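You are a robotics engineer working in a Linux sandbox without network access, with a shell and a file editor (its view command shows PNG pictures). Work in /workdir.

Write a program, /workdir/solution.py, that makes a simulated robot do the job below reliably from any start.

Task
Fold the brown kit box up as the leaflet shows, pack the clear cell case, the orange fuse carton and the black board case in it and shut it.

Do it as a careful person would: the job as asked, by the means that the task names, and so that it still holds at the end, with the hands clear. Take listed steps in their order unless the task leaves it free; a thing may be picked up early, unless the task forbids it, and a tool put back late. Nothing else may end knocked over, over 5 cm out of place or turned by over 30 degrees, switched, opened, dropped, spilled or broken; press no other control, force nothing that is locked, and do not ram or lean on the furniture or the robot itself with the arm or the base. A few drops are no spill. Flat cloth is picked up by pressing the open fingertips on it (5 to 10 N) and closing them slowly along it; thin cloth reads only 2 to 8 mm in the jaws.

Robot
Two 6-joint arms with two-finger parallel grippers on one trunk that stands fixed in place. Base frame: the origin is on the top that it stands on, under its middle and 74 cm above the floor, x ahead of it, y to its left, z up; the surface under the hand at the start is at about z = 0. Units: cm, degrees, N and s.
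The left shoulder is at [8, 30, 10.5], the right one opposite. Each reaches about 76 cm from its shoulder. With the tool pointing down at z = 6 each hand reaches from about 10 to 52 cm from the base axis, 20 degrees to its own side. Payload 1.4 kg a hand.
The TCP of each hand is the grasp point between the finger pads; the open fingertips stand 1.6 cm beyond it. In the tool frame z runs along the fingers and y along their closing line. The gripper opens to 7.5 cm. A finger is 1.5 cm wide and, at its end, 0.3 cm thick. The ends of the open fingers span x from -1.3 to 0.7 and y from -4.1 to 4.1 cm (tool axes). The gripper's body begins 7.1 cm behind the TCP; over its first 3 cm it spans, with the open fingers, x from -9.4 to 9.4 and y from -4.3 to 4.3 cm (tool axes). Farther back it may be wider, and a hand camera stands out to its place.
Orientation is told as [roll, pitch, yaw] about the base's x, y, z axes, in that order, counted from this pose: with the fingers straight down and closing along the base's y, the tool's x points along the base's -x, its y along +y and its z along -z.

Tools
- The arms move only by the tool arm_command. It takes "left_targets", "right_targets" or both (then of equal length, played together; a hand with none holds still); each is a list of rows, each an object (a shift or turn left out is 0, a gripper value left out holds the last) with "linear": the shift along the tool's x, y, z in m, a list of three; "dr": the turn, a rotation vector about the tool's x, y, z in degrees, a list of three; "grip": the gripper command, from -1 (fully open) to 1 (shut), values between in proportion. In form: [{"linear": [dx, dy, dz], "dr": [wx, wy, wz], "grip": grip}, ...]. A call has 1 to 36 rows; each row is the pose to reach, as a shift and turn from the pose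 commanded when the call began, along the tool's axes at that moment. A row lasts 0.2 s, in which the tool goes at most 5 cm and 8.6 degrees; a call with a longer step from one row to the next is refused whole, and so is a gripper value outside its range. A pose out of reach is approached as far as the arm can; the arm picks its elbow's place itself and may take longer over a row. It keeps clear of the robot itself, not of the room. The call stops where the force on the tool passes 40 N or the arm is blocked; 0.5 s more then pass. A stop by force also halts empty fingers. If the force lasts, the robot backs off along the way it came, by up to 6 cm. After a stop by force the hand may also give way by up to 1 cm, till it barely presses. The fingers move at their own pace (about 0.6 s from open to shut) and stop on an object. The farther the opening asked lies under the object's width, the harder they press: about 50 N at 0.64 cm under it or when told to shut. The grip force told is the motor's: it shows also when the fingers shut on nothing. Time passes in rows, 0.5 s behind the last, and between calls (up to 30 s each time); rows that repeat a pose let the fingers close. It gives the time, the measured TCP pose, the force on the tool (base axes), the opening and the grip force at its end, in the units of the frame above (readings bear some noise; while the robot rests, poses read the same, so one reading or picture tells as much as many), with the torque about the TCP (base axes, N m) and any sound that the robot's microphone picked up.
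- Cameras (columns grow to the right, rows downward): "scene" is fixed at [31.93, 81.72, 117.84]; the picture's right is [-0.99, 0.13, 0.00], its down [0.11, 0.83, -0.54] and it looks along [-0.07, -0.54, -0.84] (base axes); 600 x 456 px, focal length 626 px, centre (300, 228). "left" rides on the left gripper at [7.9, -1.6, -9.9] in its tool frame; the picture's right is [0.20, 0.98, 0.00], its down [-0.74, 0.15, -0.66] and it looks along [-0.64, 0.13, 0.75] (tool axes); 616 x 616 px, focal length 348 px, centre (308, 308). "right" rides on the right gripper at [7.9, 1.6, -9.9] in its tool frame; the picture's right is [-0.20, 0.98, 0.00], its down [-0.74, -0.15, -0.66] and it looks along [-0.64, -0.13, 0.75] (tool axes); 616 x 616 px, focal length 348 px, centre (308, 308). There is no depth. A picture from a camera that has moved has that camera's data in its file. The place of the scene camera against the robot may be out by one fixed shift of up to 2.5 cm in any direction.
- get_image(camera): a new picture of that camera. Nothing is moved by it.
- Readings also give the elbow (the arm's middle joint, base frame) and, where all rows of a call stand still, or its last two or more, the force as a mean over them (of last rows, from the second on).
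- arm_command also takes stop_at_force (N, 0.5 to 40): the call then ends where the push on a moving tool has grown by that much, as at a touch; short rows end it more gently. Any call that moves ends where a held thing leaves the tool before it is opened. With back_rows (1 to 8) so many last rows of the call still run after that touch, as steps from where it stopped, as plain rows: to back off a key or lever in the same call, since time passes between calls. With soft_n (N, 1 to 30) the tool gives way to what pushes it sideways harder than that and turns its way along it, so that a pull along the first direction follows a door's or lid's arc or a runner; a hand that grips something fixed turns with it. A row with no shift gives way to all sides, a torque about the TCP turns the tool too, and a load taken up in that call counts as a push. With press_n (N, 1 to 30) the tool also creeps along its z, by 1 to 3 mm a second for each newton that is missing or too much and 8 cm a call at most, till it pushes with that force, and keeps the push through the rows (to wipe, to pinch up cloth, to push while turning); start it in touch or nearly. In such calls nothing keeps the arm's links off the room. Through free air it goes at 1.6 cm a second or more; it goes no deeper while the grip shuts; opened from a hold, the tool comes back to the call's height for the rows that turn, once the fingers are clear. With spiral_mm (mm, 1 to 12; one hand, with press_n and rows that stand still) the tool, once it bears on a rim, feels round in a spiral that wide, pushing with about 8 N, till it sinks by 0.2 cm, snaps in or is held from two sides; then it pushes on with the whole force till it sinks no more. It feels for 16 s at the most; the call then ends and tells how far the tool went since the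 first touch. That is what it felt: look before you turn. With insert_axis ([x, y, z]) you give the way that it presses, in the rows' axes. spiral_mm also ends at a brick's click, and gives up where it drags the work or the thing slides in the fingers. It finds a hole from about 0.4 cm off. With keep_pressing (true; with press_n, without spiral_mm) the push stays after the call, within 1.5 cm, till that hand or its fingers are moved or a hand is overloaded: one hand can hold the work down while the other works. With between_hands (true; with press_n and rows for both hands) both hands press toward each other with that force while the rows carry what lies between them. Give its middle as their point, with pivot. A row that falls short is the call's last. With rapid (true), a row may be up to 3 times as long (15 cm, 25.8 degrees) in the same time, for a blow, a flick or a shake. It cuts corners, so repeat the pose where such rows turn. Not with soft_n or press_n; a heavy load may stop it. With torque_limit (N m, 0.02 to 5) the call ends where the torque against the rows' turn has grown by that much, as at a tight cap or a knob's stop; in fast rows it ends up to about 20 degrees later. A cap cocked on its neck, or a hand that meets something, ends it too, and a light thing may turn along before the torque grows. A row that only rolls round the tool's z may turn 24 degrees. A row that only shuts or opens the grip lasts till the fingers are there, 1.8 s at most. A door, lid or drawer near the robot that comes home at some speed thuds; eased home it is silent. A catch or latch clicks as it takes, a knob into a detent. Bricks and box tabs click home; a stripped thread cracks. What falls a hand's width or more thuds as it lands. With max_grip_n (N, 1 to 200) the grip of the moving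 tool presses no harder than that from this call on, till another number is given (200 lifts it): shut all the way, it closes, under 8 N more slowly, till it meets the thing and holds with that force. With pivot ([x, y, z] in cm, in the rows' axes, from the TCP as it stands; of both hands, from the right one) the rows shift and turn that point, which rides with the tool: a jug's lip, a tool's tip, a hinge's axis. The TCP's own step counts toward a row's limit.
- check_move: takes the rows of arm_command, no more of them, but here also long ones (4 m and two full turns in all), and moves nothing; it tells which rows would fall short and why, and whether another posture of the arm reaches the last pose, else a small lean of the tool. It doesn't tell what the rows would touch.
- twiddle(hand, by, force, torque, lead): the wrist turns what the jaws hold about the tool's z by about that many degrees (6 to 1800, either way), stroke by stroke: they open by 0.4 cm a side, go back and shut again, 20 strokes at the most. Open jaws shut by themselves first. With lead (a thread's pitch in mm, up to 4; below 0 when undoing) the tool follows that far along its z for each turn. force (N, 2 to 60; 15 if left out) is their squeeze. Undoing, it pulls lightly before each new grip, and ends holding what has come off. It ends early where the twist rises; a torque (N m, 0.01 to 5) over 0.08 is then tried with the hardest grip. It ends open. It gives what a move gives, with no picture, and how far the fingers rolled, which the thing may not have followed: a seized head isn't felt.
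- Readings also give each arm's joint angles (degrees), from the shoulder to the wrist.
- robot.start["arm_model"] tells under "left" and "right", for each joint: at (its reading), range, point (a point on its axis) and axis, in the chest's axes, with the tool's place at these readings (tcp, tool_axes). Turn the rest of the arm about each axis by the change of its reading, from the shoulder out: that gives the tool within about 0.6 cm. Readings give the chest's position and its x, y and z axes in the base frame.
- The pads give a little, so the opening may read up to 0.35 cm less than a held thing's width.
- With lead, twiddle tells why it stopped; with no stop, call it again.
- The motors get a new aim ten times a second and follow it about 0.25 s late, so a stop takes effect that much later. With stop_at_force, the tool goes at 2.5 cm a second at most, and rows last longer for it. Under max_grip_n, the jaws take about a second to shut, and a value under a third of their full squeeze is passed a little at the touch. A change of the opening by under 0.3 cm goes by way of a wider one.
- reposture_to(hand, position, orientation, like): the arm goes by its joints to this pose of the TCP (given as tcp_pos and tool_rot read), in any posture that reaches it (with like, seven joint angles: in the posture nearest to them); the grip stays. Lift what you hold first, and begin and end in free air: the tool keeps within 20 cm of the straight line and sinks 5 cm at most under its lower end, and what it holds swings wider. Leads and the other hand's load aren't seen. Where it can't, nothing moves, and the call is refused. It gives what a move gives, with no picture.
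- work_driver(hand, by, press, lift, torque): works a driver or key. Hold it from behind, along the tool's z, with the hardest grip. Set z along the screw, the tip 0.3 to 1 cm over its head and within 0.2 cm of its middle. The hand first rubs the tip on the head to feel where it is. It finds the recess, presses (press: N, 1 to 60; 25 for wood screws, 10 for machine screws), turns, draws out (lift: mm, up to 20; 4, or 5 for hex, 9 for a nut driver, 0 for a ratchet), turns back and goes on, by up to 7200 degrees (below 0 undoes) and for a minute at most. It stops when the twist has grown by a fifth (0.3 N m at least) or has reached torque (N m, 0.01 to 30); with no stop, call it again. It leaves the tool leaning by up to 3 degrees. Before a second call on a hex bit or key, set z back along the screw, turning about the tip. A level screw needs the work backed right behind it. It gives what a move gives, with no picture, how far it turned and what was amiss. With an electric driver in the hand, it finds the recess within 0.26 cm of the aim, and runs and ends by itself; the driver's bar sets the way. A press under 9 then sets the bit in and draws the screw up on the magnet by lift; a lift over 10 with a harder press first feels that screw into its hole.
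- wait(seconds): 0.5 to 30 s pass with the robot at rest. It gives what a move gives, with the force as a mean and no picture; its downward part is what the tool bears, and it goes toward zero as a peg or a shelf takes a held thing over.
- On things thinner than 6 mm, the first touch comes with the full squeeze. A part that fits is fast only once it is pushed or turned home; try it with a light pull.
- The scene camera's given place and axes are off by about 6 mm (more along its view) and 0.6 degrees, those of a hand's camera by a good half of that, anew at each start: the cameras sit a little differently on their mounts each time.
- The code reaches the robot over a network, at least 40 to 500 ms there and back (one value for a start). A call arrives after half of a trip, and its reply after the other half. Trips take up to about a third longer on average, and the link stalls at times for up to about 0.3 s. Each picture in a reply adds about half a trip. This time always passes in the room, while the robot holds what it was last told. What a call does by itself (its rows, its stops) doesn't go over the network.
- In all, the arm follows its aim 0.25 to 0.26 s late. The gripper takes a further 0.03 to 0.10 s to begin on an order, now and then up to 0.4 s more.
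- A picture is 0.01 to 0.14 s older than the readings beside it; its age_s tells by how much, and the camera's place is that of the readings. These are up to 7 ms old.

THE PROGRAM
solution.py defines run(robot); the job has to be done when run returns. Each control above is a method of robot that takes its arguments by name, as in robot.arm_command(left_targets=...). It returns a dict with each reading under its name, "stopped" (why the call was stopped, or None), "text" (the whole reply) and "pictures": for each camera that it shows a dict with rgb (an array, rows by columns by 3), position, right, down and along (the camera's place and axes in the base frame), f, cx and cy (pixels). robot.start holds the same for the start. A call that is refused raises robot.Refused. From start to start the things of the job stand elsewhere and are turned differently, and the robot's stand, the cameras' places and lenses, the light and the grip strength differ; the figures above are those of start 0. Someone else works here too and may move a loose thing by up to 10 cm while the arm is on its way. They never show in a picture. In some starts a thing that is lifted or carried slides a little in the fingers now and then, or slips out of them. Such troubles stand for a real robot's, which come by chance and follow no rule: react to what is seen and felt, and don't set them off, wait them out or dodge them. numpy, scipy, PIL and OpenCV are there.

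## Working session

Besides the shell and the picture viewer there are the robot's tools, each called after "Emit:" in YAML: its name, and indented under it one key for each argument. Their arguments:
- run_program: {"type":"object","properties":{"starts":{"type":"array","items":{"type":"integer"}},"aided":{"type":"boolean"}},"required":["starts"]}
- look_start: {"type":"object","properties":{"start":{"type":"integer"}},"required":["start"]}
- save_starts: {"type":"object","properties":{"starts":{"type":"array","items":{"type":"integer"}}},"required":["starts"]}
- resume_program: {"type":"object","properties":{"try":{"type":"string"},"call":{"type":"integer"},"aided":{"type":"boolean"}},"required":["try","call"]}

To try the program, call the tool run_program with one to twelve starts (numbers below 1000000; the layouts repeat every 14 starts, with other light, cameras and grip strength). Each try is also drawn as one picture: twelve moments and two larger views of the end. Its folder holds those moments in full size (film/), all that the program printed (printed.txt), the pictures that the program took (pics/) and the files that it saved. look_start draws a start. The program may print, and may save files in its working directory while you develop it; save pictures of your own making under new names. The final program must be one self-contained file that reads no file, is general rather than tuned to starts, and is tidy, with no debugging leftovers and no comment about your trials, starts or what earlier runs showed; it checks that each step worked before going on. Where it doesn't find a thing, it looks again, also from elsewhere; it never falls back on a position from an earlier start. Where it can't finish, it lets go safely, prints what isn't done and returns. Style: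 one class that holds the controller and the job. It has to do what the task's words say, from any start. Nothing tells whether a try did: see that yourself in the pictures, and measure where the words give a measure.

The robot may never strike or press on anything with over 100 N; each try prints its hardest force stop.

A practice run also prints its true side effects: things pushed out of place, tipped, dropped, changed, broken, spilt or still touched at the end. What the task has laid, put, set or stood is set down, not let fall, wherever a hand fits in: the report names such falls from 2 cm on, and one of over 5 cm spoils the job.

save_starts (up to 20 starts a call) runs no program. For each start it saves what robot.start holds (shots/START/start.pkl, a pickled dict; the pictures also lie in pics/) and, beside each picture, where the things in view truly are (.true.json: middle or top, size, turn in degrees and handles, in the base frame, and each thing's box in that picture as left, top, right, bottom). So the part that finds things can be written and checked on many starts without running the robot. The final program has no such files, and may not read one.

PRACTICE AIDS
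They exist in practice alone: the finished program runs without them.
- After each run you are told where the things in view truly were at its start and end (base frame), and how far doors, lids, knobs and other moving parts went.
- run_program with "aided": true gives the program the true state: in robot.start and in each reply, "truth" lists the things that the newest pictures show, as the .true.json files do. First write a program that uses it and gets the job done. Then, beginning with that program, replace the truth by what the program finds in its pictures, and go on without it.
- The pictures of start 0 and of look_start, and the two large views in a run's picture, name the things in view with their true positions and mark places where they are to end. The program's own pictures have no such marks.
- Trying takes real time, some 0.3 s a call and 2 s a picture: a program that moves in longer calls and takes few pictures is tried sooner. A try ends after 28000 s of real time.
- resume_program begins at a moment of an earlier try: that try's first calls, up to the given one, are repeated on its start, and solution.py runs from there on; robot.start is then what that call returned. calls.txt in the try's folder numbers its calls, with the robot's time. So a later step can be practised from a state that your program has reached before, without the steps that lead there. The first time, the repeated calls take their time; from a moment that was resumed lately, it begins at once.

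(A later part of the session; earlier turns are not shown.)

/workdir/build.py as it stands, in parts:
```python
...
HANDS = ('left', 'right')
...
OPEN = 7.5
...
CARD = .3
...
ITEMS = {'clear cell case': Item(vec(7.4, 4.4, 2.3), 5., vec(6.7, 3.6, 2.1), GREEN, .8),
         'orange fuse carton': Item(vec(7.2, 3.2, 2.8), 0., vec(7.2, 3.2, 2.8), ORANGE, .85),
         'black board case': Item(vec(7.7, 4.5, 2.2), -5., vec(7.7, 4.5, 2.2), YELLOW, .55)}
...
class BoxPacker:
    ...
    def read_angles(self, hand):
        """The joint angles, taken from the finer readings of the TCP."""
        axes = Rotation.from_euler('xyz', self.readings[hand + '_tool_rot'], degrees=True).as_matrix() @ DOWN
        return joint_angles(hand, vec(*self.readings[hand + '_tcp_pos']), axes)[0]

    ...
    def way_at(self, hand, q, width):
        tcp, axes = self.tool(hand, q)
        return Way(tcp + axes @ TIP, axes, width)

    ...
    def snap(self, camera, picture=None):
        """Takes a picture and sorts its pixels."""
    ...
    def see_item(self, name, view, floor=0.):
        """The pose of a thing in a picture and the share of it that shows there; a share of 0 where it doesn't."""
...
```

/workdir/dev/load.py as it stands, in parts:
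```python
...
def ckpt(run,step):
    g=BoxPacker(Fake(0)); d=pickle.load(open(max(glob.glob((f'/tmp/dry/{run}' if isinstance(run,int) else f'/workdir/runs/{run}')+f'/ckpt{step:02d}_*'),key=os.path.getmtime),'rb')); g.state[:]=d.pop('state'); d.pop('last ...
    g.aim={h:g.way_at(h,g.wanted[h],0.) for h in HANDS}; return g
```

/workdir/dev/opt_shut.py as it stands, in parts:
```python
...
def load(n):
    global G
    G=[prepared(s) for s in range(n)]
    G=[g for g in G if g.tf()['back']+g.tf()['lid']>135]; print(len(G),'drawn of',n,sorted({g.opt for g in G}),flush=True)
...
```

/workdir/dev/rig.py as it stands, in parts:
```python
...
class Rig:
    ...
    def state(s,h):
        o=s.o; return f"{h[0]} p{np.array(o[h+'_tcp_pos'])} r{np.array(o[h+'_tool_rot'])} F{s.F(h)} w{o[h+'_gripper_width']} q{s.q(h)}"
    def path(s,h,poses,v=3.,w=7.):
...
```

View /tmp/m2.png

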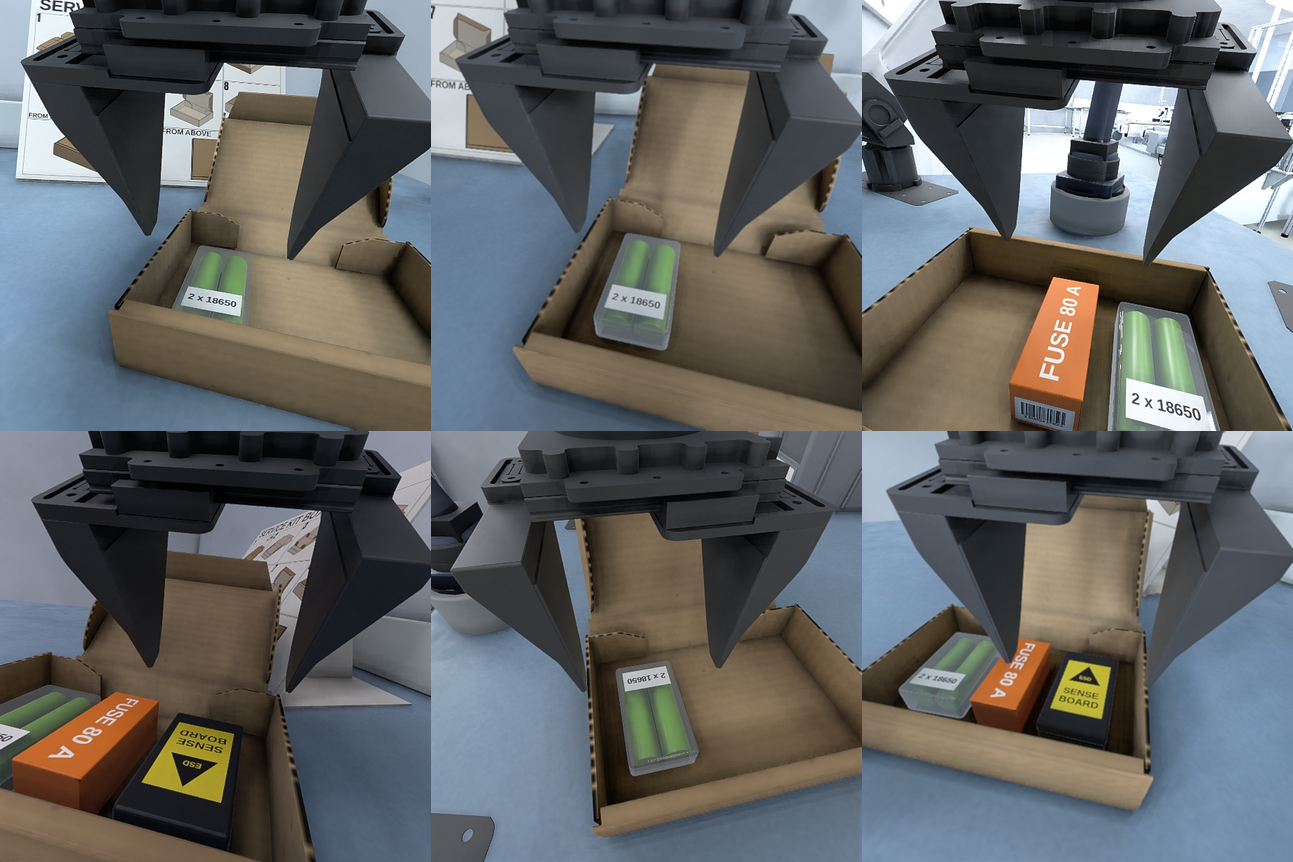

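```bash
cd /workdir; sed -n 1,85p src/30_eyes.py; sed -n 120,165p src/30_eyes.py; grep -n "def " src/06_pictures.py; sed -n '/def sorted_pixels/,/^def /p;/def sort/,/^def /p;/def evidence/,/^def /p;/def climb/,/^def /p;/def cover/,/^def /p' src/06_pictures.py; ls dev
```

```text
    # ------------------------------------------------------------ looking
    def eye(self, view, state=None):
        """The true place of a picture's camera."""
        state = self.state if state is None else state
        errors, shake = state[SLOTS[view.camera]], state[SLOTS['shake']]
        origin, axes = view.mount.origin + errors[-3:], spin(errors[-6:-3]) @ view.mount.axes
        if view.camera in HANDS:
            tcp, R = self.tool(view.camera, view.q, errors)
            origin, axes = tcp + R @ origin, R @ axes
        return Eye(origin + shake[3:], spin(shake[:3]) @ axes, view.mount.lens)

    def eye_rates(self, view, eye):
        """How the camera turns and shifts with each value of the state."""
        rates = np.zeros((6, len(self.state)))
        rates[:, SLOTS['shake']] = np.eye(6)
        rates[:, SLOTS[view.camera]] = error_rates(view.camera, view.q, eye.origin) if view.camera in HANDS else np.eye(6)
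        return rates

    def believe(self, state, doubt):
        """Takes over a corrected state."""
        self.state[:], self.doubt = state, doubt
        self.state[SLOTS['shake']] = self.doubt[SLOTS['shake']] = self.doubt[:, SLOTS['shake']] = 0
        self.doubt = loosened(self.doubt, SLOTS['shake'], UNSURE[SLOTS['shake']])
        for hand, aim in self.aim.items():
            self.aim[hand] = self.way_at(hand, self.wanted[hand], aim.width)._replace(force=aim.force, finger=aim.finger)

    def snap(self, camera, picture=None):
        """Takes a picture and sorts its pixels."""
        if picture is None:
            if camera in HANDS:
                self.pause(.5)
            picture = self.robot.get_image(camera=camera)['pictures'][camera]
        mount = Eye(vec(*picture['position']), np.array([picture[axis] for axis in ('right', 'down', 'along')]).T,
                    vec(picture['f'], picture['cx'] - .5, picture['cy'] - .5))
        view = View(camera, None, None, mount, colours_of(np.asarray(picture['rgb'])), None)
        if camera in HANDS:
            q = self.read_angles(camera)
            tcp, R = (field[5] for field in links(camera, q))
            view = view._replace(q=q, width=self.readings[camera + '_gripper_width'],
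                                 mount=Eye(R.T @ (mount.origin - tcp), R.T @ mount.axes, mount.lens))
            self.last_views[camera] = view
            if view.width > 3 and self.readings[camera + '_gripper_force'] < 3:
                self.see_fingertips(view)
        shown = self.robot_in(view) == 0
        tints = self.tints.setdefault(camera, [])
        tints.append(table_colour(view.colours[shown]))
        tint, count = tints[-1]
        if count < 20000:
            tint = max(tints, key=lambda known: known[1])[0]
        colours = view.colours - tint.astype(np.float32)
        return view._replace(colours=colours, sorts=sorts_of(colours) * shown)

    def on_tool(self, view):
        errors = self.errors[view.camera]
        return view.mount._replace(origin=view.mount.origin + errors[-3:], axes=spin(errors[-6:-3]) @ view.mount.axes)

    def see_fingertips(self, view):
        """Corrects a hand camera's place on its tool by where it sees the fingertips."""
        mount = self.on_tool(view)
        for finger in (1, -1):
            corner, pixel = fingertip(view, finger)
            if pixel is not None:
                shifts, rates = pixel_rates(mount, np.array([corner] * 2), np.eye(2)), np.zeros((2, len(self.state)))
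                rates[:, SLOTS[view.camera]][:, -6:] = -np.c_[turn_rates(shifts, corner, mount.origin), shifts]
                miss = pixel - project(self.on_tool(view), corner)[0]
                if miss @ np.linalg.solve(rates @ self.doubt @ rates.T + 4 * np.eye(2), miss) < 12:
                    change, doubt = corrected(self.doubt, rates, miss, np.full(2, 2.))
                    self.believe(self.state + change, doubt)

    def robot_in(self, view):
        """Marks the pixels that the robot may hide."""
        eye, image, spheres = self.eye(view), np.zeros(view.colours.shape[:2], np.uint8), [TRUNK]
        for hand in HANDS:
            q, width = (view.q, view.width) if hand == view.camera else (self.read_angles(hand), self.aim[hand].width)
            arm = np.c_[balls(hand, q + self.errors[hand][:6], width), BALLS[:, 4] * .9]
            spheres.append(arm[:6] if hand == view.camera else arm)
            if hand == view.camera:
                cover(image, self.on_tool(view), [PALM] + [(FINGER + width / 2 * Y) * vec(1, s, 1) for s in (1, -1)])
        spheres = np.vstack(spheres)
        for pixel, depth, radius in zip(*project(eye, spheres[:, :3]), spheres[:, 3]):
            if depth > 1.5 * radius:
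                cv2.circle(image, tuple(map(int, pixel)), int(radius * eye.lens[0] / depth), 1, -1)
        return image

    # ------------------------------------------------------------ the box in a picture
        return Fit(start + change, after, np.sum((inside == BROWN) & (outside == TABLE)),
                   np.sum((inside == outside) & np.isin(inside, (BROWN, TABLE))))

    def fit_guesses(self, view, pose, spread_, guesses):
        """The best fit near a pose, with the folds as they are believed to be or as in one of some guesses."""
        fits = []
        for folds in ({}, *guesses):
            start = self.state.copy()
            start[SLOTS['pose']], start[fold_slots(folds)] = pose, list(folds.values())
            fit = self.fit_box(view, start, loosened(self.doubt, SLOTS['pose'], spread_))
            fits.append((fit.right - fit.wrong - 6 * bool(folds), fit))
        return max(fits, key=lambda rated: rated[0])[1]

    def accept(self, view, fit):
        self.believe(fit.state, fit.doubt)
        if view.camera == 'scene':
            self.doubt = loosened(self.doubt, SLOTS['pose'], vec(.3, .3, .6))

    def see_box(self, view, guesses=()):
        """Corrects the box by a picture. Tells whether it lies about where it was believed to; None if too little shows."""
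        fit = self.fit_guesses(view, self.pose, vec(.05, .05, .1), guesses)
        if fit.wrong > .2 * fit.right + 3:
            moved = self.fit_guesses(view, self.pose, LOOSE, guesses)
            fit = moved if moved.right - moved.wrong > fit.right - fit.wrong + 15 else fit
        if fit.right >= 15 and fit.wrong < .5 * fit.right:
            self.accept(view, fit)
            return True
        return None if fit.wrong < 15 else False

    def search_box(self, view, middle, spans, guesses=()):
        """Searches a picture for the box, with its card's middle within some spans round a pose; tells whether it was found."""
        points = box_points((0, 0, 0), self.folds)[::3]
        offset, image = points[:, 0].mean(), cv2.blur(evidence(view, BROWN), (5, 5))
        poses = matches([(self.eye(view), image)], points - offset * X, np.ones(len(points)), middle, spans, (1.5, 1.5, 7.5), 4)
        poses = [self.pose] + [pose - offset * heading(pose[2]) for pose in poses]
        fit = max((self.fit_guesses(view, pose, LOOSE, guesses) for pose in poses), key=lambda f: f.right - f.wrong)
        found = fit.right >= 40 and fit.wrong < .2 * fit.right
        if found:
            self.accept(view, fit)
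        return found

    def discover_box(self, view, guesses=()):
        """The same in the whole picture."""
        brown = cv2.blur((self.on_ground(view) == BROWN).astype(np.float32), (22, 22)) * (GROUND[..., 0] < 48)
        return self.search_box(view, GROUND.reshape(-1, 3)[brown.argmax()], (10.5, 10.5, 180), guesses)

18:def project(eye, points):
25:def cast(eye, pixels, height):
31:def pick(image, pixels):
38:def cover(image, eye, solids):
46:def colours_of(rgb):
52:def table_colour(colours):
64:def sorts_of(colours):
77:def fingertip(view, finger):
92:def evidence(view, own, others=0.):
100:def slabs(pose, folds):
106:def edge_marks(outline):
116:def outline_of(eye, shape, pose, folds):
135:def blur_of(eye, outline):
140:def edge_offsets(view, outline, reach):
152:def pixel_rates(eye, points, normals):
159:def turn_rates(rates, points, pivot):
164:def climb(score, start, steps, rounds):
177:def matches(sights, points, weights, middle, spans, steps, count=1):
194:def leaflet_marks():
196:    def face(x, up):
def cover(image, eye, solids):
    """Marks the pixels that some convex solids cover."""
    for corners in solids:
        pixels = np.clip(project(eye, corners)[0], -4000, 4000)
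        cv2.fillConvexPoly(image, cv2.convexHull(np.round(pixels * 8).astype(np.int32)), 1, shift=3)
    return image


def colours_of(rgb):
def sorts_of(colours):
    """What each pixel shows, from its colour as against the table's."""
    warmth, green, light = cv2.split(colours)
    sorts = np.full(warmth.shape, OTHER_SORT, np.uint8)
    sorts[(warmth < .14) & (np.abs(green) < .08) & (light > -.6)] = TABLE
    sorts[(warmth > .2) & (warmth < .6) & (light > .1)] = PAPER
    sorts[(warmth > .5) & (warmth < 1.25) & (light > -1.1)] = BROWN
    sorts[(green > .17) & (green > .55 * warmth) & (light > -.8)] = GREEN
    sorts[(warmth > 1.3) & (light > -1)] = ORANGE
    sorts[(warmth > .95) & (green > .22) & (light > -1)] = YELLOW
    return sorts


def fingertip(view, finger):
def evidence(view, own, others=0.):
    """For each pixel, how much it speaks for a thing of some sorts being there."""
    weights = np.full(8, others, np.float32)
    weights[[HIDDEN, TABLE, BROWN]] = 0, -1, -1
    weights[own] = 1
    return weights[view.sorts]


def slabs(pose, folds):
def climb(score, start, steps, rounds):
    """The best point near a start, by ever shorter steps along the axes; gives its score too."""
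    best = score(start), start
    for size in .5 ** np.arange(rounds):
        for _ in range(8):
            tried = [best[1] + sign * size * step for step in np.diag(steps) for sign in (1, -1)]
            better = max(((score(point), point) for point in tried), key=lambda b: b[0])
            if better[0] <= best[0]:
                break
            best = better
    return best


def matches(sights, points, weights, middle, spans, steps, count=1):
D9.pkl
E9.pkl
__pycache__
bound.pkl
box_071.py
build.sh
cal9_left.pkl
cal9_right.pkl
dry.py
dryall.sh
flat.py
kin.py
kp.py
leaflets.pkl
leaflets2.pkl
load.py
mj.py
mont.py
near.py
ops.py
opt_shut.py
opt_wing.py
over.py
ramp_old.py
rig.py
rig2.py
roommap.py
scan.py
show.py
shuts.py
sim.py
st.py
t1.py
t2.py
t3.py
t4.py
t5.py
tail.py
tail_071.py
tail_old.py
tail_ramp.py
top.py
why.py
wings.py
```

```bash
cd /workdir; sed -n 44,63p src/06_pictures.py; cat > dev/replay.py <<'E'
exec(open('/workdir/dev/load.py').read())
from PIL import Image
PAL=np.array([(0,0,0),(255,0,255),(90,130,200),(150,100,50),(255,255,255),(0,200,0),(255,100,0),(255,255,0)],np.uint8)
class Replay:
    def __init__(s,r,k):
        s.d=f'/workdir/runs/{r}_start{k}'; s.R=pickle.load(open(s.d+'/records.pkl','rb'))
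        fs=sorted(glob.glob(s.d+'/pics/*.png'),key=lambda f:int(os.path.basename(f).split('_')[0])); s.fs=[f for f in fs if int(os.path.basename(f).split('_')[0])>0]
        s.g=ckpt(f'{r}_start{k}',max(int(os.path.basename(f)[4:6]) for f in glob.glob(s.d+'/ckpt*')))
    def view(s,n):
        rec=[x for x in s.R if x['n']==int(n)][-1] if not isinstance(n,dict) else n
        f=s.fs[rec['pic']-1]; J=json.load(open(f[:-3]+'json')); J['rgb']=np.array(Image.open(f).convert('RGB')); g=s.g
        g.readings=dict(rec['readings']); g.state[:]=rec['state']; g.doubt=rec['doubt'].astype(float); keep=g.see_fingertips; g.see_fingertips=lambda v:None
        g.aim={h:g.way_at(h,g.read_angles(h),min(OPEN,g.readings[h+'_gripper_width'])) for h in HANDS}
        s.rgb=J['rgb']; s.rec=rec; return g.snap(rec['camera'],J)
E
cat > /tmp/i1.py <<'E'
exec(open('/workdir/dev/replay.py').read())
ims=[]
for k,n,name in [(118,777,0),(120,793,0),(125,792,1),(114,1043,2),(121,877,0),(120,856,2)]:
    r=Replay('080',k); v=r.view(n); g=r.g; name=list(ITEMS)[name]
    print(k,g.see_item(name,v,CARD),g.tints[v.camera][-1],max(g.tints[v.camera],key=lambda t:t[1])); ims.append(PAL[v.sorts])
Image.fromarray(np.vstack([np.hstack(ims[:3]),np.hstack(ims[3:])])).resize((1294,862)).save('/tmp/m2.png')
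E
python3 /tmp/i1.py
```

```text
def colours_of(rgb):
    """Warmth, greenness and lightness, as logarithms."""
    red, green, blue = cv2.split(np.log(cv2.GaussianBlur(rgb.astype(np.float32), (0, 0), .7) + 4))
    return cv2.merge([red - blue, green - (red + blue) / 2, (red + green + blue) / 3])


def table_colour(colours):
    """The colour of the bluest big area among some pixels, and how many pixels have it."""
    colours = colours[colours[:, 2] > 4.1]
    counts, limits = np.histogram(colours[:, 0], 80, (-.95, -.15))
    counts = ndimage.gaussian_filter1d(counts.astype(float), 2)
    peaks = np.flatnonzero((counts == ndimage.maximum_filter1d(counts, 9)) & (counts > 400))
    if not len(peaks):
        return vec(-.42, 0, 4.9), 0
    chosen = colours[np.abs(colours[:, 0] - limits[peaks[0]]) < .05]
    return np.median(chosen, 0), len(chosen)


118 (0.0, None) (array([-0.38,  0.02,  4.92], dtype=float32), 83191) (array([-0.39,  0.02,  5.  ], dtype=float32), 181965)
120 (0.0, None) (array([-0.38,  0.01,  4.85], dtype=float32), 76433) (array([-0.38,  0.01,  4.95], dtype=float32), 199589)
125 (0.0, None) (array([-0.26,  0.01,  5.27], dtype=float32), 27976) (array([-0.34,  0.02,  5.11], dtype=float32), 206926)
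114 (np.float32(0.95474404), array([ 19.68,   0.62, 107.  ])) (array([-0.35, -0.01,  4.59], dtype=float32), 49921) (array([-0.32, -0.02,  4.6 ], dtype=float32), 203848)
121 (np.float32(0.7531818), array([ 18.66, -14.99,  67.  ])) (array([-0.29,  0.01,  4.91], dtype=float32), 100789) (array([-0.28,  0.01,  5.05], dtype=float32), 189091)
120 (np.float32(1.0738486), array([ 19.6 ,  10.36, 102.  ])) (array([-0.38,  0.01,  4.96], dtype=float32), 120112) (array([-0.38,  0.01,  4.95], dtype=float32), 199589)
```

View /tmp/m2.png

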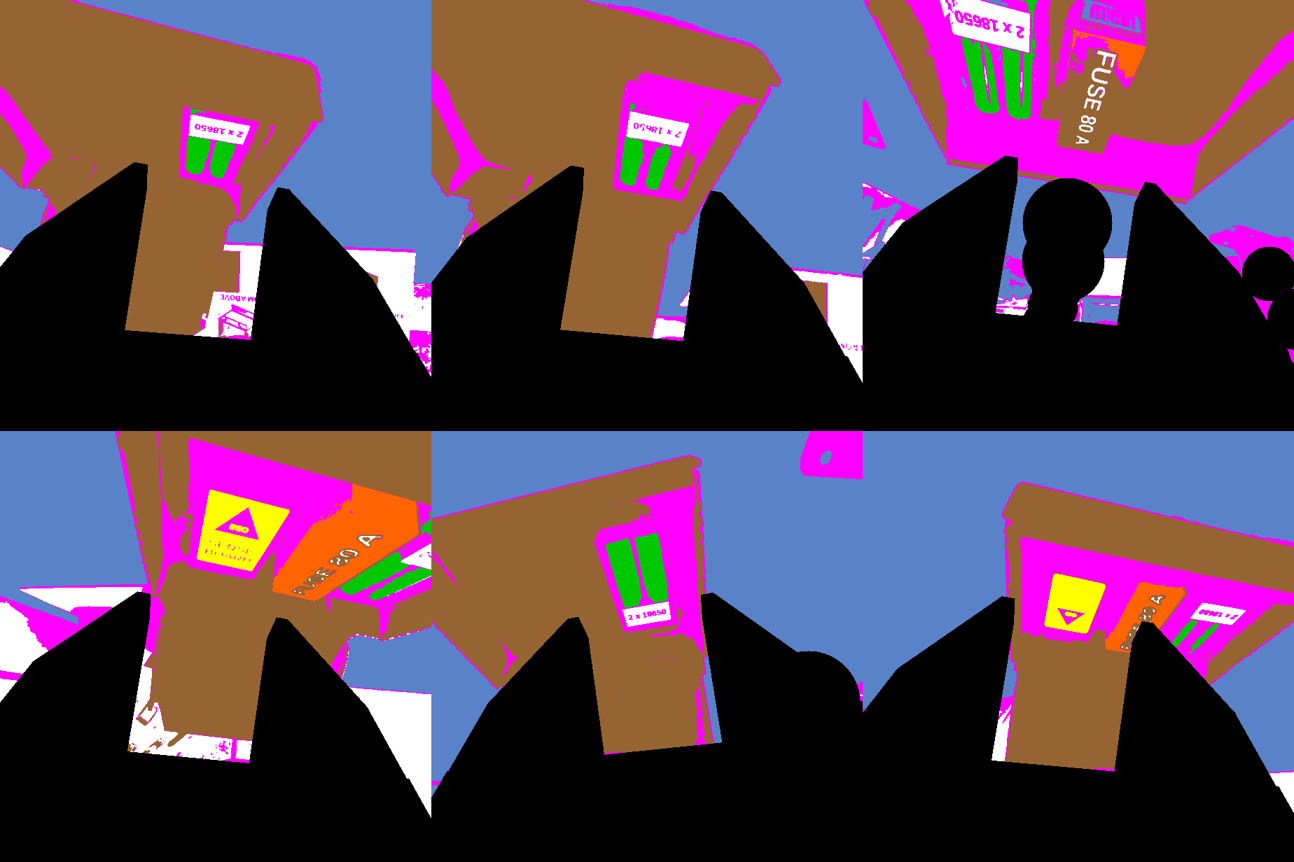

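```bash
cd /workdir; for k in 112 113 114 115 116 117 118 119 120 121 123 125; do sed -n '/STEP 14/,/STEP 17/p' runs/080_start$k/log.txt | grep -E "sweep|SAW" | sed -E 's/^#[0-9]+ t[0-9]+ +//; s/\|.*//; s/back [0-9]+.*//; s/ w[0-9.]+//' | paste - - | sed "s/^/$k /" ; done | cut -c1-130; for k in 112 113 114 115 116 117 118 119 120 121 123 125; do sed -n '/STEP 21/,/STEP 22/p' runs/080_start$k/log.txt | grep -E "swing|tuck|press" | sed -E 's/^#[0-9]+ t[0-9]+ +//; s/ w[0-9.]+ [lr] .*\|/ |/' | sed "s/^/$k /"; done | cut -c1-130
```

```text
112 sweep f11 l [19.8  6.8  0.8] e[ 0.4 -0.3 -0.4] F[2. 3. 6.] 	SAW LW 95/102±1.0 
112 SAW RW 11/12±1.5 	sweep f3 r [18.5 -6.4  0.9] e[ 0.2  0.7 -0.4] F[-0. -5. -1.] 
112 SAW RW 59/54±2.0 	sweep f8 r [18.4 -6.3  1. ] e[ 0.1  0.8 -0.3] F[-2. -5.  4.] 
112 SAW RW 97/99±1.3 	sweep f9 r [22.  -2.8  1.4] e[-0.3  0.2 -0.2] F[12. -1. -2.] 
112 SAW flap 60/64±1.0 	
113 sweep f8 l [19.2  6.4  0.9] e[-0.1 -0.6 -0.4] F[-3.  3.  4.] 	SAW LW 100/101±0.9 
113 sweep f3 r [18.3 -6.8  0.9] e[ 0.1  0.3 -0.4] F[ 0. -5. -0.] 	SAW RW 43/46±1.8 
113 sweep f10 r [18.1 -7.2  0.6] e[-0.2 -0.1 -0.7] F[-1. -9.  5.] 	SAW RW 97/103±0.9 
113 sweep f7 r [22.  -2.8  1.4] e[-0.3  0.2 -0.2] F[13.  1. -2.] 	SAW flap 48/63±1.1 
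113 sweep f8 r [22.  -2.9  1.5] e[-0.3  0.1 -0.1] F[11.  0.  0.] 	SAW flap 44/65±1.1 
113 sweep f7 r [22.  -2.9  1.5] e[-0.2  0.1 -0.2] F[11.  1. -0.] 	SAW flap 64/65±0.9 
114 sweep f6 l [18.2  6.7  0.8] e[-0.1 -0.4 -0.4] F[1. 1. 2.] 	SAW LW 46/43±1.8 
114 sweep f16 l [18.5  7.5  0.6] e[ 0.1  0.4 -0.7] F[ 2.  9. 13.] 	SAW LW 95/103±0.7 
114 sweep f3 r [18.4 -6.9  0.7] e[ 0.1  0.2 -0.5] F[-1. -4.  2.] 	SAW RW 2/1±3.0 
114 sweep f3 r [18.  -6.8  0.8] e[-0.3  0.3 -0.5] F[ 0. -4.  1.] 	SAW RW 57/53±2.1 
114 sweep f9 r [18.6 -6.8  0.8] e[ 0.3  0.2 -0.4] F[ 0. -4.  6.] 	SAW RW 89/99±1.1 
114 sweep f7 r [22.  -2.8  1.6] e[-0.3  0.2 -0. ] F[14.  2. -2.] 	SAW flap 49/62±1.0 
114 sweep f5 r [22.  -2.4  1.6] e[-0.2  0.6 -0.1] F[1. 2. 1.] 	SAW flap 54/62±0.9 
115 sweep f13 l [18.5  7.1  0.6] e[ 0.2  0.  -0.6] F[-2.  6.  9.] 	SAW LW 99/103±0.8 
115 sweep f3 r [18.3 -6.9  0.8] e[-0.   0.2 -0.5] F[ 1. -5. -0.] 	SAW RW 54/48±2.2 
115 sweep f10 r [18.5 -7.3  0.6] e[ 0.2 -0.2 -0.6] F[ 1. -6.  6.] 	SAW RW 99/102±0.9 
115 sweep f7 r [22.  -2.9  1.4] e[-0.3  0.1 -0.2] F[ 6.  2. -0.] 	SAW flap 64/63±1.3 
116 sweep f4 l [18.1  6.6  0.9] e[-0.2 -0.4 -0.3] F[-0.  1.  2.] 	SAW LW 70/58±1.9 
116 sweep f10 l [18.3  6.9  0.7] e[-0.  -0.2 -0.5] F[2. 5. 8.] 	SAW LW 104/102±1.0 
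116 sweep f15 r [19.6 -7.8  0.4] e[ 0.3 -0.7 -0.8] F[  1. -13.  12.] 	SAW RW 90/103±0.9 
116 sweep f8 r [22.1 -0.2  1.1] e[-0.2 -0.2 -0.5] F[12. -4. -1.] 	SAW flap 44/63±1.0 
116 sweep f5 r [22.  -3.2  1.3] e[-0.2 -0.2 -0.3] F[10. -3. -2.] 	SAW flap 57/63±1.1 
117 sweep f7 l [18.3  6.6  0.9] e[-0.  -0.4 -0.4] F[1. 3. 2.] 	SAW LW 41/40±1.5 
117 sweep f14 l [18.6  7.   0.7] e[ 0.3 -0.  -0.5] F[2. 5. 7.] 	SAW LW 95/102±0.9 
117 sweep f3 r [19.4 -6.8  0.8] e[ 0.1  0.3 -0.4] F[ 1. -5.  0.] 	SAW RW 22/1±2.3 
117 sweep f3 r [19.4 -6.9  0.8] e[ 0.1  0.2 -0.5] F[ 0. -5.  0.] 	SAW RW 49/46±1.6 
117 sweep f10 r [18.9 -7.1  0.5] e[-0.3 -0.  -0.7] F[ -2. -11.   6.] 	SAW RW 98/103±1.0 
117 sweep f7 r [21.9 -2.8  1.6] e[-0.3  0.2 -0. ] F[10.  2.  0.] 	SAW flap 61/62±0.8 
118 sweep f7 l [18.6  6.5  0.9] e[ 0.2 -0.6 -0.3] F[-1.  2.  2.] 	SAW LW 50/49±1.9 
118 sweep f13 l [18.6  7.2  0.7] e[ 0.3  0.1 -0.5] F[1. 7. 7.] 	SAW LW 107/102±1.0 
118 sweep f10 r [19.1 -7.   0.6] e[-0.2  0.1 -0.7] F[-1. -1.  7.] 	SAW RW 93/102±1.3 
118 sweep f6 r [21.9 -2.7  1.6] e[-0.4  0.3 -0.1] F[ 7.  3. -1.] 	SAW flap 62/62±0.9 
119 sweep f7 l [18.4  6.5  0.9] e[ 0.  -0.5 -0.3] F[1. 2. 6.] 	SAW LW 100/100±0.9 
119 sweep f3 r [18.1 -6.9  0.7] e[-0.2  0.1 -0.6] F[ 1. -5.  1.] 	SAW RW 11/52±1.4 
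119 sweep f7 r [18.1 -6.5  0.9] e[-0.2  0.6 -0.4] F[ 0. -2.  4.] 	SAW RW 102/99±0.8 
119 sweep f8 r [22.  -2.9  1.4] e[-0.2  0.1 -0.2] F[ 6.  1. -0.] 	SAW flap 66/63±0.9 
120 sweep f6 l [19.3  6.7  1. ] e[ 0.  -0.4 -0.3] F[-1.  4.  2.] 	SAW LW 54/48±1.6 
120 sweep f12 l [19.4  7.1  0.7] e[ 0.1  0.  -0.6] F[3. 3. 9.] 	SAW LW 97/102±1.0 
120 sweep f3 r [19.5 -6.7  0.8] e[ 0.2  0.4 -0.4] F[-0. -6.  0.] 	SAW RW 55/52±1.2 
120 sweep f10 r [19.5 -7.3  0.6] e[ 0.2 -0.2 -0.6] F[ 1. -8.  6.] 	SAW RW 93/102±1.1 
120 sweep f8 r [22.1 -3.2  1.3] e[-0.2 -0.2 -0.3] F[12. -0.  0.] 	SAW flap 62/62±1.1 
121 sweep f5 r [18.4 -6.6  0.9] e[ 0.1  0.5 -0.4] F[ 0. -1.  2.] 	SAW RW 50/47±1.5 
121 sweep f14 r [18.7 -7.3  0.7] e[ 0.4 -0.2 -0.6] F[-1. -9. 10.] 	SAW RW 100/103±0.9 
121 sweep f3 l [18.4  7.   0.7] e[ 0.1 -0.  -0.5] F[-0.  5.  1.] 	SAW LW 44/44±1.4 
121 sweep f12 l [18.6  7.5  0.5] e[ 0.3  0.4 -0.8] F[ 1.  7. 10.] 	SAW LW 94/103±0.9 
121 sweep f7 l [22.   3.1  1.6] e[-0.3  0.1 -0. ] F[ 7. -0.  1.] 	SAW flap 42/62±1.1 
121 sweep f8 l [22.   2.7  1.6] e[-0.2 -0.3 -0.1] F[ 6. -1.  1.] 	SAW flap 38/65±1.0 
121 sweep f8 l [22.   2.6  1.6] e[-0.2 -0.4  0. ] F[ 8. -2.  1.] 	SAW flap 64/66±1.6 
123 sweep f5 l [19.4  6.8  0.8] e[ 0.1 -0.2 -0.5] F[ 1. -2.  2.] 	SAW LW 57/52±1.6 
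123 sweep f11 l [19.6  6.7  0.7] e[ 0.3 -0.4 -0.5] F[2. 3. 7.] 	SAW LW 102/100±1.0 
123 sweep f4 r [18.4 -6.6  0.9] e[ 0.1  0.4 -0.4] F[ 1. -2.  2.] 	SAW RW 49/46±1.7 
123 sweep f11 r [18.6 -7.2  0.6] e[ 0.3 -0.1 -0.6] F[-0. -8.  7.] 	SAW RW 70/103±0.8 
123 sweep f4 r [18.4 -6.7  0.8] e[ 0.   0.4 -0.4] F[ 1. -6.  0.] 	SAW RW 85/83±1.3 
123 sweep f7 r [21.8 -2.8  1.6] e[-0.4  0.2 -0. ] F[10.  1. -0.] 	SAW flap 65/62±5.8 
125 sweep f12 l [19.5  7.1  0.6] e[ 0.2 -0.  -0.6] F[-1.  6.  7.] 	SAW LW 97/102±0.9 
125 sweep f4 r [19.3 -6.8  0.7] e[-0.   0.3 -0.5] F[ 0. -3. -1.] 	SAW RW 51/48±1.6 
125 sweep f11 r [18.9 -7.1  0.5] e[-0.4 -0.  -0.7] F[-1. -3.  5.] 	SAW RW 94/102±0.9 
125 sweep f7 r [22.  -2.9  1.5] e[-0.3  0.1 -0.1] F[ 6. -1.  0.] 	SAW flap 64/62±1.0 
112 swing f5 l [-4.8 -4.8  9.2] e[ 0.4 -0.3 -0.3] F[-2.  2.  4.] w6.8 | lid=60
112 tuck l [-2.6 -4.9  4.8] e[ 0.1 -0.4  0. ] F[ 2. -0.  4.] | lid=85 back=86 RBE=89 box[  20.7   13.2 -163. ]
112 press l [-3.5 -4.9  4.4] e[ 0.4 -0.4 -0.2] F[-2.  1.  7.] | flap=86 lid=94 back=89
113 swing f3 r [-4.6  4.6  9. ] e[ 0.6  0.1 -0.5] F[-4. -5.  3.] w6.8 | lid=60
113 tuck r [-2.3  4.6  4.7] e[ 0.4  0.1 -0.1] F[2. 2. 4.] | LBE=89 lid=85 back=86
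113 press r [-2.9  4.7  4.3] e[ 1.   0.2 -0.3] F[-4. -5. 10.] | lid=95 flap=85 back=88
114 swing f5 l [-4.9 -4.4  9. ] e[ 0.3  0.1 -0.5] F[-2.  2.  1.] w6.8 | lid=60 RBE=90
114 tuck l [-2.2 -4.5  4.7] e[ 0.5  0.  -0.1] F[ 1. -2.  4.] | LBE=89 lid=84 flap=128
114 press l [-3.5 -4.4  4.3] e[ 0.4  0.1 -0.2] F[-2.  2.  8.] | back=90 lid=93 flap=88
115 swing f2 r [-4.5  4.6  9. ] e[ 0.7  0.1 -0.5] F[-6. -7.  4.] w6.8 | lid=60
115 tuck r [-2.6  4.7  4.6] e[ 0.2  0.2 -0.2] F[2. 4. 4.] | flap=126 lid=83
115 press r [-2.9  4.8  4.4] e[ 1.   0.3 -0.2] F[-3. -2. 11.] | inner=98 back=87 flap=84 lid=96 LBE=89 box[ 25.7   3.3 179. ]
116 swing f5 l [-4.7 -4.6  9.1] e[ 0.5 -0.1 -0.4] F[-5.  3.  5.] w6.9 | lid=61
116 tuck l [-2.5 -4.8  4.7] e[ 0.2 -0.3 -0.1] F[ 0. -0.  4.] | back=86 flap=126 lid=86
116 press l [-3.3 -4.7  4.6] e[ 0.5 -0.2 -0. ] F[-2.  1. 10.] | back=89 flap=86 lid=94
117 swing f3 l [-4.4 -4.7  9.1] e[ 0.8 -0.2 -0.5] F[-0.  1.  3.] w6.8 | lid=58
117 tuck l [-2.5 -4.7  4.6] e[ 0.2 -0.2 -0.2] F[ 2. -2.  3.] | LBE=89 RBE=89 lid=86
117 press l [-3.  -4.8  4.4] e[ 0.9 -0.3 -0.2] F[-3.  2.  8.] | LBE=91 back=88 lid=95 flap=85 box[  24.9    3.1 -179. ]
118 swing f3 l [-4.8 -4.7  9.1] e[ 0.4 -0.2 -0.4] F[-2.  2.  1.] w6.8 | lid=60
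118 tuck l [-2.2 -4.7  6.1] e[ 0.5 -0.2  1.3] F[-2. -1. 10.] | lid=76 flap=124
118 press l [-2.6 -4.7  6.8] e[ 1.2 -0.2  2.2] F[ 2. -2. 23.] | back=88 lid=74 flap=81 LW=104
119 swing f2 r [-4.4  4.9  9.1] e[ 0.8  0.4 -0.4] F[-4. -4.  4.] w6.8 | lid=58
119 tuck r [-2.3  4.9  4.5] e[ 0.4  0.4 -0.2] F[-4. -1.  5.] | LBE=89 back=86 lid=85
119 press r [-3.1  5.   4.3] e[ 0.8  0.5 -0.3] F[-2. -2. 10.] | LBE=92 back=89 lid=95 flap=85
120 swing f3 l [-4.5 -4.6  9.1] e[ 0.7 -0.1 -0.4] F[-4.  3.  4.] w6.8 | lid=60
120 tuck l [-2.7 -4.7  4.4] e[ 0.1 -0.2 -0.4] F[ 3. -4.  2.] | lid=88
120 press l [-2.9 -4.9  4.5] e[ 0.9 -0.4 -0.1] F[-3.  2. 11.] | back=89 LW=101 lid=94 flap=86 RW=101
121 swing f3 r [-4.7  4.6  9. ] e[ 0.5  0.1 -0.5] F[-7. -5.  4.] w6.8 | lid=61
121 tuck r [-2.5  4.8  4.7] e[ 0.2  0.3 -0.1] F[3. 2. 5.] | LBE=89 lid=85 RBE=89 box[  24.8   -1.9 -180. ]
121 press r [-3.1  4.8  4.4] e[ 0.7  0.3 -0.2] F[-2. -2. 11.] | back=89 lid=94 flap=86 RBE=92 box[  24.8   -2.  -179. ]
123 swing f8 l [-3.8 -5.   9.4] e[ 1.4 -0.5 -0.1] F[-1.  1.  9.] w6.9 | flap=56 lid=43 box[  24.4   13.1 -168. ]
123 tuck l [-0.6 -5.4  6.4] e[ 2.1 -0.9  1.7] F[ 5. -3.  9.] | flap=68 lid=54 box[  25.3   13.4 -167. ]
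123 press l [-3.3 -4.6  4.3] e[ 0.6 -0.1 -0.3] F[-2.  2.  2.] | flap=79 lid=95 back=0 box[  33.    14.1 -169. ]
125 swing f3 r [-4.6  4.7  9. ] e[ 0.6  0.2 -0.5] F[-4. -9.  4.] w6.8 | back=91 lid=60
125 tuck r [-2.4  4.9  4.6] e[ 0.4  0.4 -0.2] F[4. 6. 2.] | lid=85 flap=126
125 press r [-3.   4.9  4.3] e[ 0.9  0.4 -0.3] F[1. 0. 9.] | inner=97 lid=96 flap=84
```

```bash
cd /workdir; sed -n '/STEP 22/,$p' runs/080_start118/log.txt | grep -vE " see |station|item " | cut -c1-150 | head -50; sed -n '/def options/,/def tip_options/p' src/20_plans.py; sed -n '/def reopen_trial/,/^def /p' dev/shuts.py
```

```text
#952 t1734 STEP 22 reopen reopen_lid cpu89 pics163
#952 t1734  slide left [0.  9.3 1.7] [ 0.  0. -1.] 27 [  24.    3. -305.]
#957 t1745   slide l [-0.   9.2  2.5] e[-0.  -0.1 -0.2] F[ 4. -5.  1.] w2.6 | 
#958 t1748   slide l [-0.   9.3  1.7] e[-0. -0.  0.] F[ 1. -2.  2.] w0.2 | 
#967 t1760   slide l [0.3 9.3 6.7] e[ 0.3  0.  -0. ] F[-1. -2. -2.] w2.6 | box[24.1  3.5 56. ]
#969 t1762 PLAN reopen [24.2  3.3 55.7] 2.0 left [-0.6  4.5 17.5] [ 0.  -0.4 -0.9] 0 hold[-2.5 -6.   2.5][ 0.2 -0.1 -1. ]
#975 t1776   take r [-2.5 -5.9  3.5] e[ 0.   0.1 -0. ] F[ 0. -0.  2.] w0.0 | 
#976 t1778   take r [-2.7 -5.9  2.4] e[-0.2  0.1 -0.1] F[-4. -0. 12.] w0.0 | 
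#980 t1783   take l [-0.6  4.4 17.4] e[-0.  -0.1 -0.1] F[1. 0. 1.] w0.0 | 
#981 t1785   front l [-0.6  4.3 10.8] e[ 0.  -0.2  0.4] F[-2. -2.  4.] w0.0 | flap=56
#983 t1790   open l [20.1  4.7  1.1] e[ 0.1  0.2 -0.3] F[-1.  0.  4.] w0.0 | back=0 lid=3 flap=54
#993 t1800   unbend f4 l [24.5  4.4  0.5] e[ 0.7 -0.1 -0.1] F[ 2. -1.  6.] w0.0 | lid=-0 flap=0
#995 t1808   off l [16.1  4.5  9. ] e[ 0.   0.  -0.1] F[ 1.  1. -3.] w0.0 | back=7 lid=9 flap=20
#1004 t1824 SAW back 7/7±1.4 lid 9/9±1.8 flap 22/20±2.3 | 
#1004 t1824 STEP 23 flap fold_wing cpu92 pics170
#1004 t1824  slide left [0.  9.3 1.7] [ 0.  0. -1.] 34 [ 24.  18. -95.]
#1009 t1836   slide l [0.1 9.3 2.7] e[ 0.1 -0.   0. ] F[ 0. -2.  2.] w2.6 | 
#1010 t1839   slide l [0.  9.4 1.6] e[ 0.   0.1 -0.1] F[1. 1. 1.] w0.2 | 
#1021 t1855   slide l [0.  9.2 6.6] e[ 0.  -0.1 -0.1] F[-0. -2. -3.] w2.7 | box[ 23.9  18.1 -94. ]
#1023 t1856 PLAN flap [ 24.   17.9 -94.4] 1.6 right [26.7 -2.7  6. ] [-0.6  0.1 -0.8] 0 hold[14.1 -3.   0.3][ 0.4 -0.2 -0.9]
#1028 t1864   take l [13.5 -2.9  3.2] e[-0.1  0.1  0.1] F[2. 0. 2.] w0.0 | 
#1033 t1873   take r [26.8 -2.7  5.8] e[ 0.1  0.  -0.2] F[ 3.  3. -2.] w0.0 | 
#1034 t1875   under r [24.1 -2.7  0.7] e[ 0.2 -0.  -0.4] F[ 4. -0.  0.] w0.0 | 
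#1035 t1876   down r [23.8 -2.7  0.5] e[-0.1 -0.  -0.1] F[1. 0. 4.] w0.0 | 
#1036 t1878   fold_wing l [13.9 -2.8  1.4] e[-0.1  0.2  0.1] F[-2.  0.  3.] w0.0 | back=2
#1037 t1880   fold_wing l [14.  -2.7  0.2] e[-0.1  0.3 -0.1] F[-7. -1. 26.] w0.0 | back=-0 lid=0 flap=43
#1051 t1892   sweep f6 r [22.  -2.6  1.5] e[-0.3  0.4 -0.1] F[10.  3. -2.] w0.0 | flap=108
#1053 t1902   back r [24.1 -2.7  6.3] e[ 0.  -0.  -0.1] F[-1. -1. -4.] w0.0 | flap=53
#1062 t1919 SAW flap 56/53±1.6 back 21/15±1.4 | back=15 lid=18 box[ 24.4  19.9 -92. ]
#1062 t1919 STEP 24 lid raise_back cpu94 pics177
#1062 t1919  slide left [0.  9.3 1.7] [ 0.  0. -1.] 6 [  24.    13.5 -105. ]
#1068 t1932   slide l [0.  9.5 2.9] e[0.  0.2 0.2] F[-0.  1.  0.] w2.6 | 
#1069 t1935   slide l [-0.1  9.2  1.7] e[-0.1 -0.1 -0. ] F[-0.  0.  3.] w0.2 | box[ 24.8  19.9 -92. ]
#1073 t1941   slide l [-0.2  9.3  6.6] e[-0.2 -0.  -0.1] F[-1. -1. -2.] w2.6 | box[  24.1   13.8 -104. ]
#1078 t1949   search scene True [  24.1   12.9 -105. ] err [-0.  -0.9 -1. ]
#1078 t1949 PLAN lid [  24.1   12.9 -105. ] 1.2 right [23.6  2.4  8. ] [-0.3 -0.3 -0.9] 0 hold[-2.5 -6.   2.5][ 0.2  0.1 -1. ]
#1082 t1954   take l [-2.7 -5.9  3.4] e[-0.2  0.1 -0.1] F[2. 1. 2.] w0.0 | 
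#1083 t1956   take l [-2.8 -5.9  2.5] e[-0.3  0.1  0. ] F[-1. -0. 16.] w0.0 | 
#1088 t1965   take r [23.6  2.3  7.8] e[-0.  -0.1 -0.2] F[3. 1. 1.] w0.0 | 
#1089 t1966   under r [23.6  2.2  0.9] e[ 0.  -0.2 -0. ] F[1. 0. 3.] w0.0 | 
#1091 t1972   raise r [ 4.3  3.1 14. ] e[-0.8  0.1  0.1] F[ 8. -2. -4.] w0.0 | back=62 lid=51
#1093 t1981   back r [20.2  2.3 13.7] e[-0.  -0.1 -0.1] F[-1. -2. -4.] w0.0 | back=18 lid=20
#1099 t1989 SAW back 24/18±1.8 | 
#1099 t1989 PLAN lid [  24.3   13.6 -104.9] 1.1 right [23.6  2.4  8. ] [-0.3 -0.3 -0.9] 0 hold[-2.5 -6.   2.5][ 0.2 -0.1 -1. ]
#1105 t2002   take l [-2.6 -5.9  3.5] e[-0.1  0.1  0. ] F[1. 3. 2.] w0.0 | 
#1106 t2004   take l [-2.7 -5.8  2.6] e[-0.2  0.2  0.1] F[-2.  1. 15.] w0.0 | 
#1111 t2014   take r [23.5  2.4  7.9] e[-0.1  0.  -0.1] F[1. 0. 2.] w0.0 | 
#1112 t2015   under r [23.5  2.4  1. ] e[-0.1  0.   0. ] F[ 1. -1.  4.] w0.0 | 
#1114 t2021   raise r [ 4.3  3.1 13.9] e[-0.8  0.1 -0. ] F[ 8. -1. -4.] w0.0 | back=62 lid=52
#1116 t2030   back r [20.2  2.5 13.8] e[ 0.   0.1 -0. ] F[ 1. -2. -4.] w0.0 | back=18 lid=20
    def options(self, step):
        """The ways in which a step may be done, each with the ways of holding the box meanwhile."""
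        def hold(ways, *changes, stages=None, tilt=0., margin=.8, leave=hovering):
            R, t = tipped(1, tilt)
            card, edges = (np.vstack([box_points((0, 0, 0), {**self.folds, **change}, points) for change in changes or [{step: 0}]])
                           @ R.T + t for points in (PANEL_POINTS, PANEL_EDGES))
            clear = np.min([finger_room(eased(ways, up * Z), edges[edges[:, 2] > 1.5]) for up in (0, 2)], 0) > margin
            return Hold(chosen(ways, clear), chosen(leave(ways), clear), card[card[:, 2] > 1.5], margin, stages)

        side, found = SIDE.get(step.split()[0]), []
        rising = [{'back': angle, 'lid': 0} for angle in (50, 90)]
        on_things = {-np.sign(slot): holds([(-2.5, 1.2 * slot)], 12, height=size[2] + CARD) for size, slot, *_ in ITEMS.values() if slot}
        if step.endswith('side'):
            push = -side * Y
            for spot in (-3, 0, 3):
                hinge = PANELS[step].hinge + spot * X
                held = hold(holds([hinge + span * push for span in (10.5, 13.5, 16.5)], 27, -5 * push))
                found += [({**prise_ways(hinge, push, 3.88, 16, f), **crease_ways(hinge, push, 3.88, 152, f)}, [held]) for f in (1, -1)]
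        elif step.endswith('ear'):
            end = -1 if 'front' in step else 1
            held = hold(holds([(-end * 2, -side * 4), (-end * 2, side * 3), (-9, 0), (13, 4), (13, -4), (19, 0)], 12))
            found = [(ear_ways(side, end, lean, toward, heel), [held])
                     for lean, toward in ((12, 10), (16, 10), (20, -25), (20, 45), (26, 10), (28, -35), (28, 55))
                     for heel in ((65, 85), (35, 85), (0, 85), (-45, 90), (65, 130))]
        elif step == 'front':
            held = hold(holds([(2, -3), (2, 3), (3.5, 0)], 20, -2 * X))
            for f in (1, -1):
                stages = {**chain_ways(vec(-6.4, .6 * f, .15), X, 8.15, f, (14, 32, 50, 70, 90)), **roll_ways(.6 * f, f)}
                first = 'inside' if self.clicks else 'behind' if self.folds['rim'] > 25 else 'under'
                found.append((dict(list(stages.items())[list(stages).index(first):]), [held]))
        elif step.endswith(('wing', 'flap')):
            spots, spans = ((X, 2 * X), (6, 8.5, 11)) if side else ((-3 * Y, 0, 3 * Y), (6.5, 8))
            push, raised = -PANELS[step].outward, self.raised
            for hinge in (PANELS[step].hinge + spot for spot in spots):
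                held = hold(holds([hinge + span * push for span in spans], 25, -5 * push), tilt=raised)
                found += [(ramp_ways(hinge, push, raised, bool(side), roll, sway), [held]) for roll in (-90, 90) for sway in (-10, 0, 10)]
        elif step in ('back', 'lid'):
            for s in (1, -1):
                held = hold(on_things[s] if self.packed else holds([(-1.5, -4 * s), (1, -4 * s), (-1.5, 4 * s), (1, 4 * s)], 16),
                            *rising, {'back': 90, 'lid': 12})
                found += [(back_ways(3 * s, roll * s, sway * s, step == 'back'), [held]) for roll in (-90, 0) for sway in (20, 34)]
        elif step == 'reopen':
            for s, pressed in on_things.items():
                held = hold(pressed, {})
                found += [(reopen_ways(4.5 * s, roll * s, sway * s), [held]) for roll in (-90, 0) for sway in (10, 24)]
        elif step == 'shut':
            angle = np.clip(self.lid_angle - 10, 47, 90)
            for s, pressed in on_things.items():
                held = hold(pressed, *rising, {'back': 90, 'lid': 34}, stages=['behind', 'draw'], margin=.15, leave=slipping_out)
                backed = hold(stoppers(4.5 * s), {'back': 90, 'lid': 64},
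                              stages=['cradle', 'fold', 'tuck', 'press'], margin=-.1, leave=standing_off)
                found += [(shut_ways(4.5 * s, f, sway, start, angle, self.folds['lid']), [held, backed])
                          for f, sway, start in product((1, -1), (-16, 0, 16), (12, 0, -20))]
        return [Option(hand, *option) for option in found if option[0] for hand in HANDS]

    def tip_options(self, end, angle):
```

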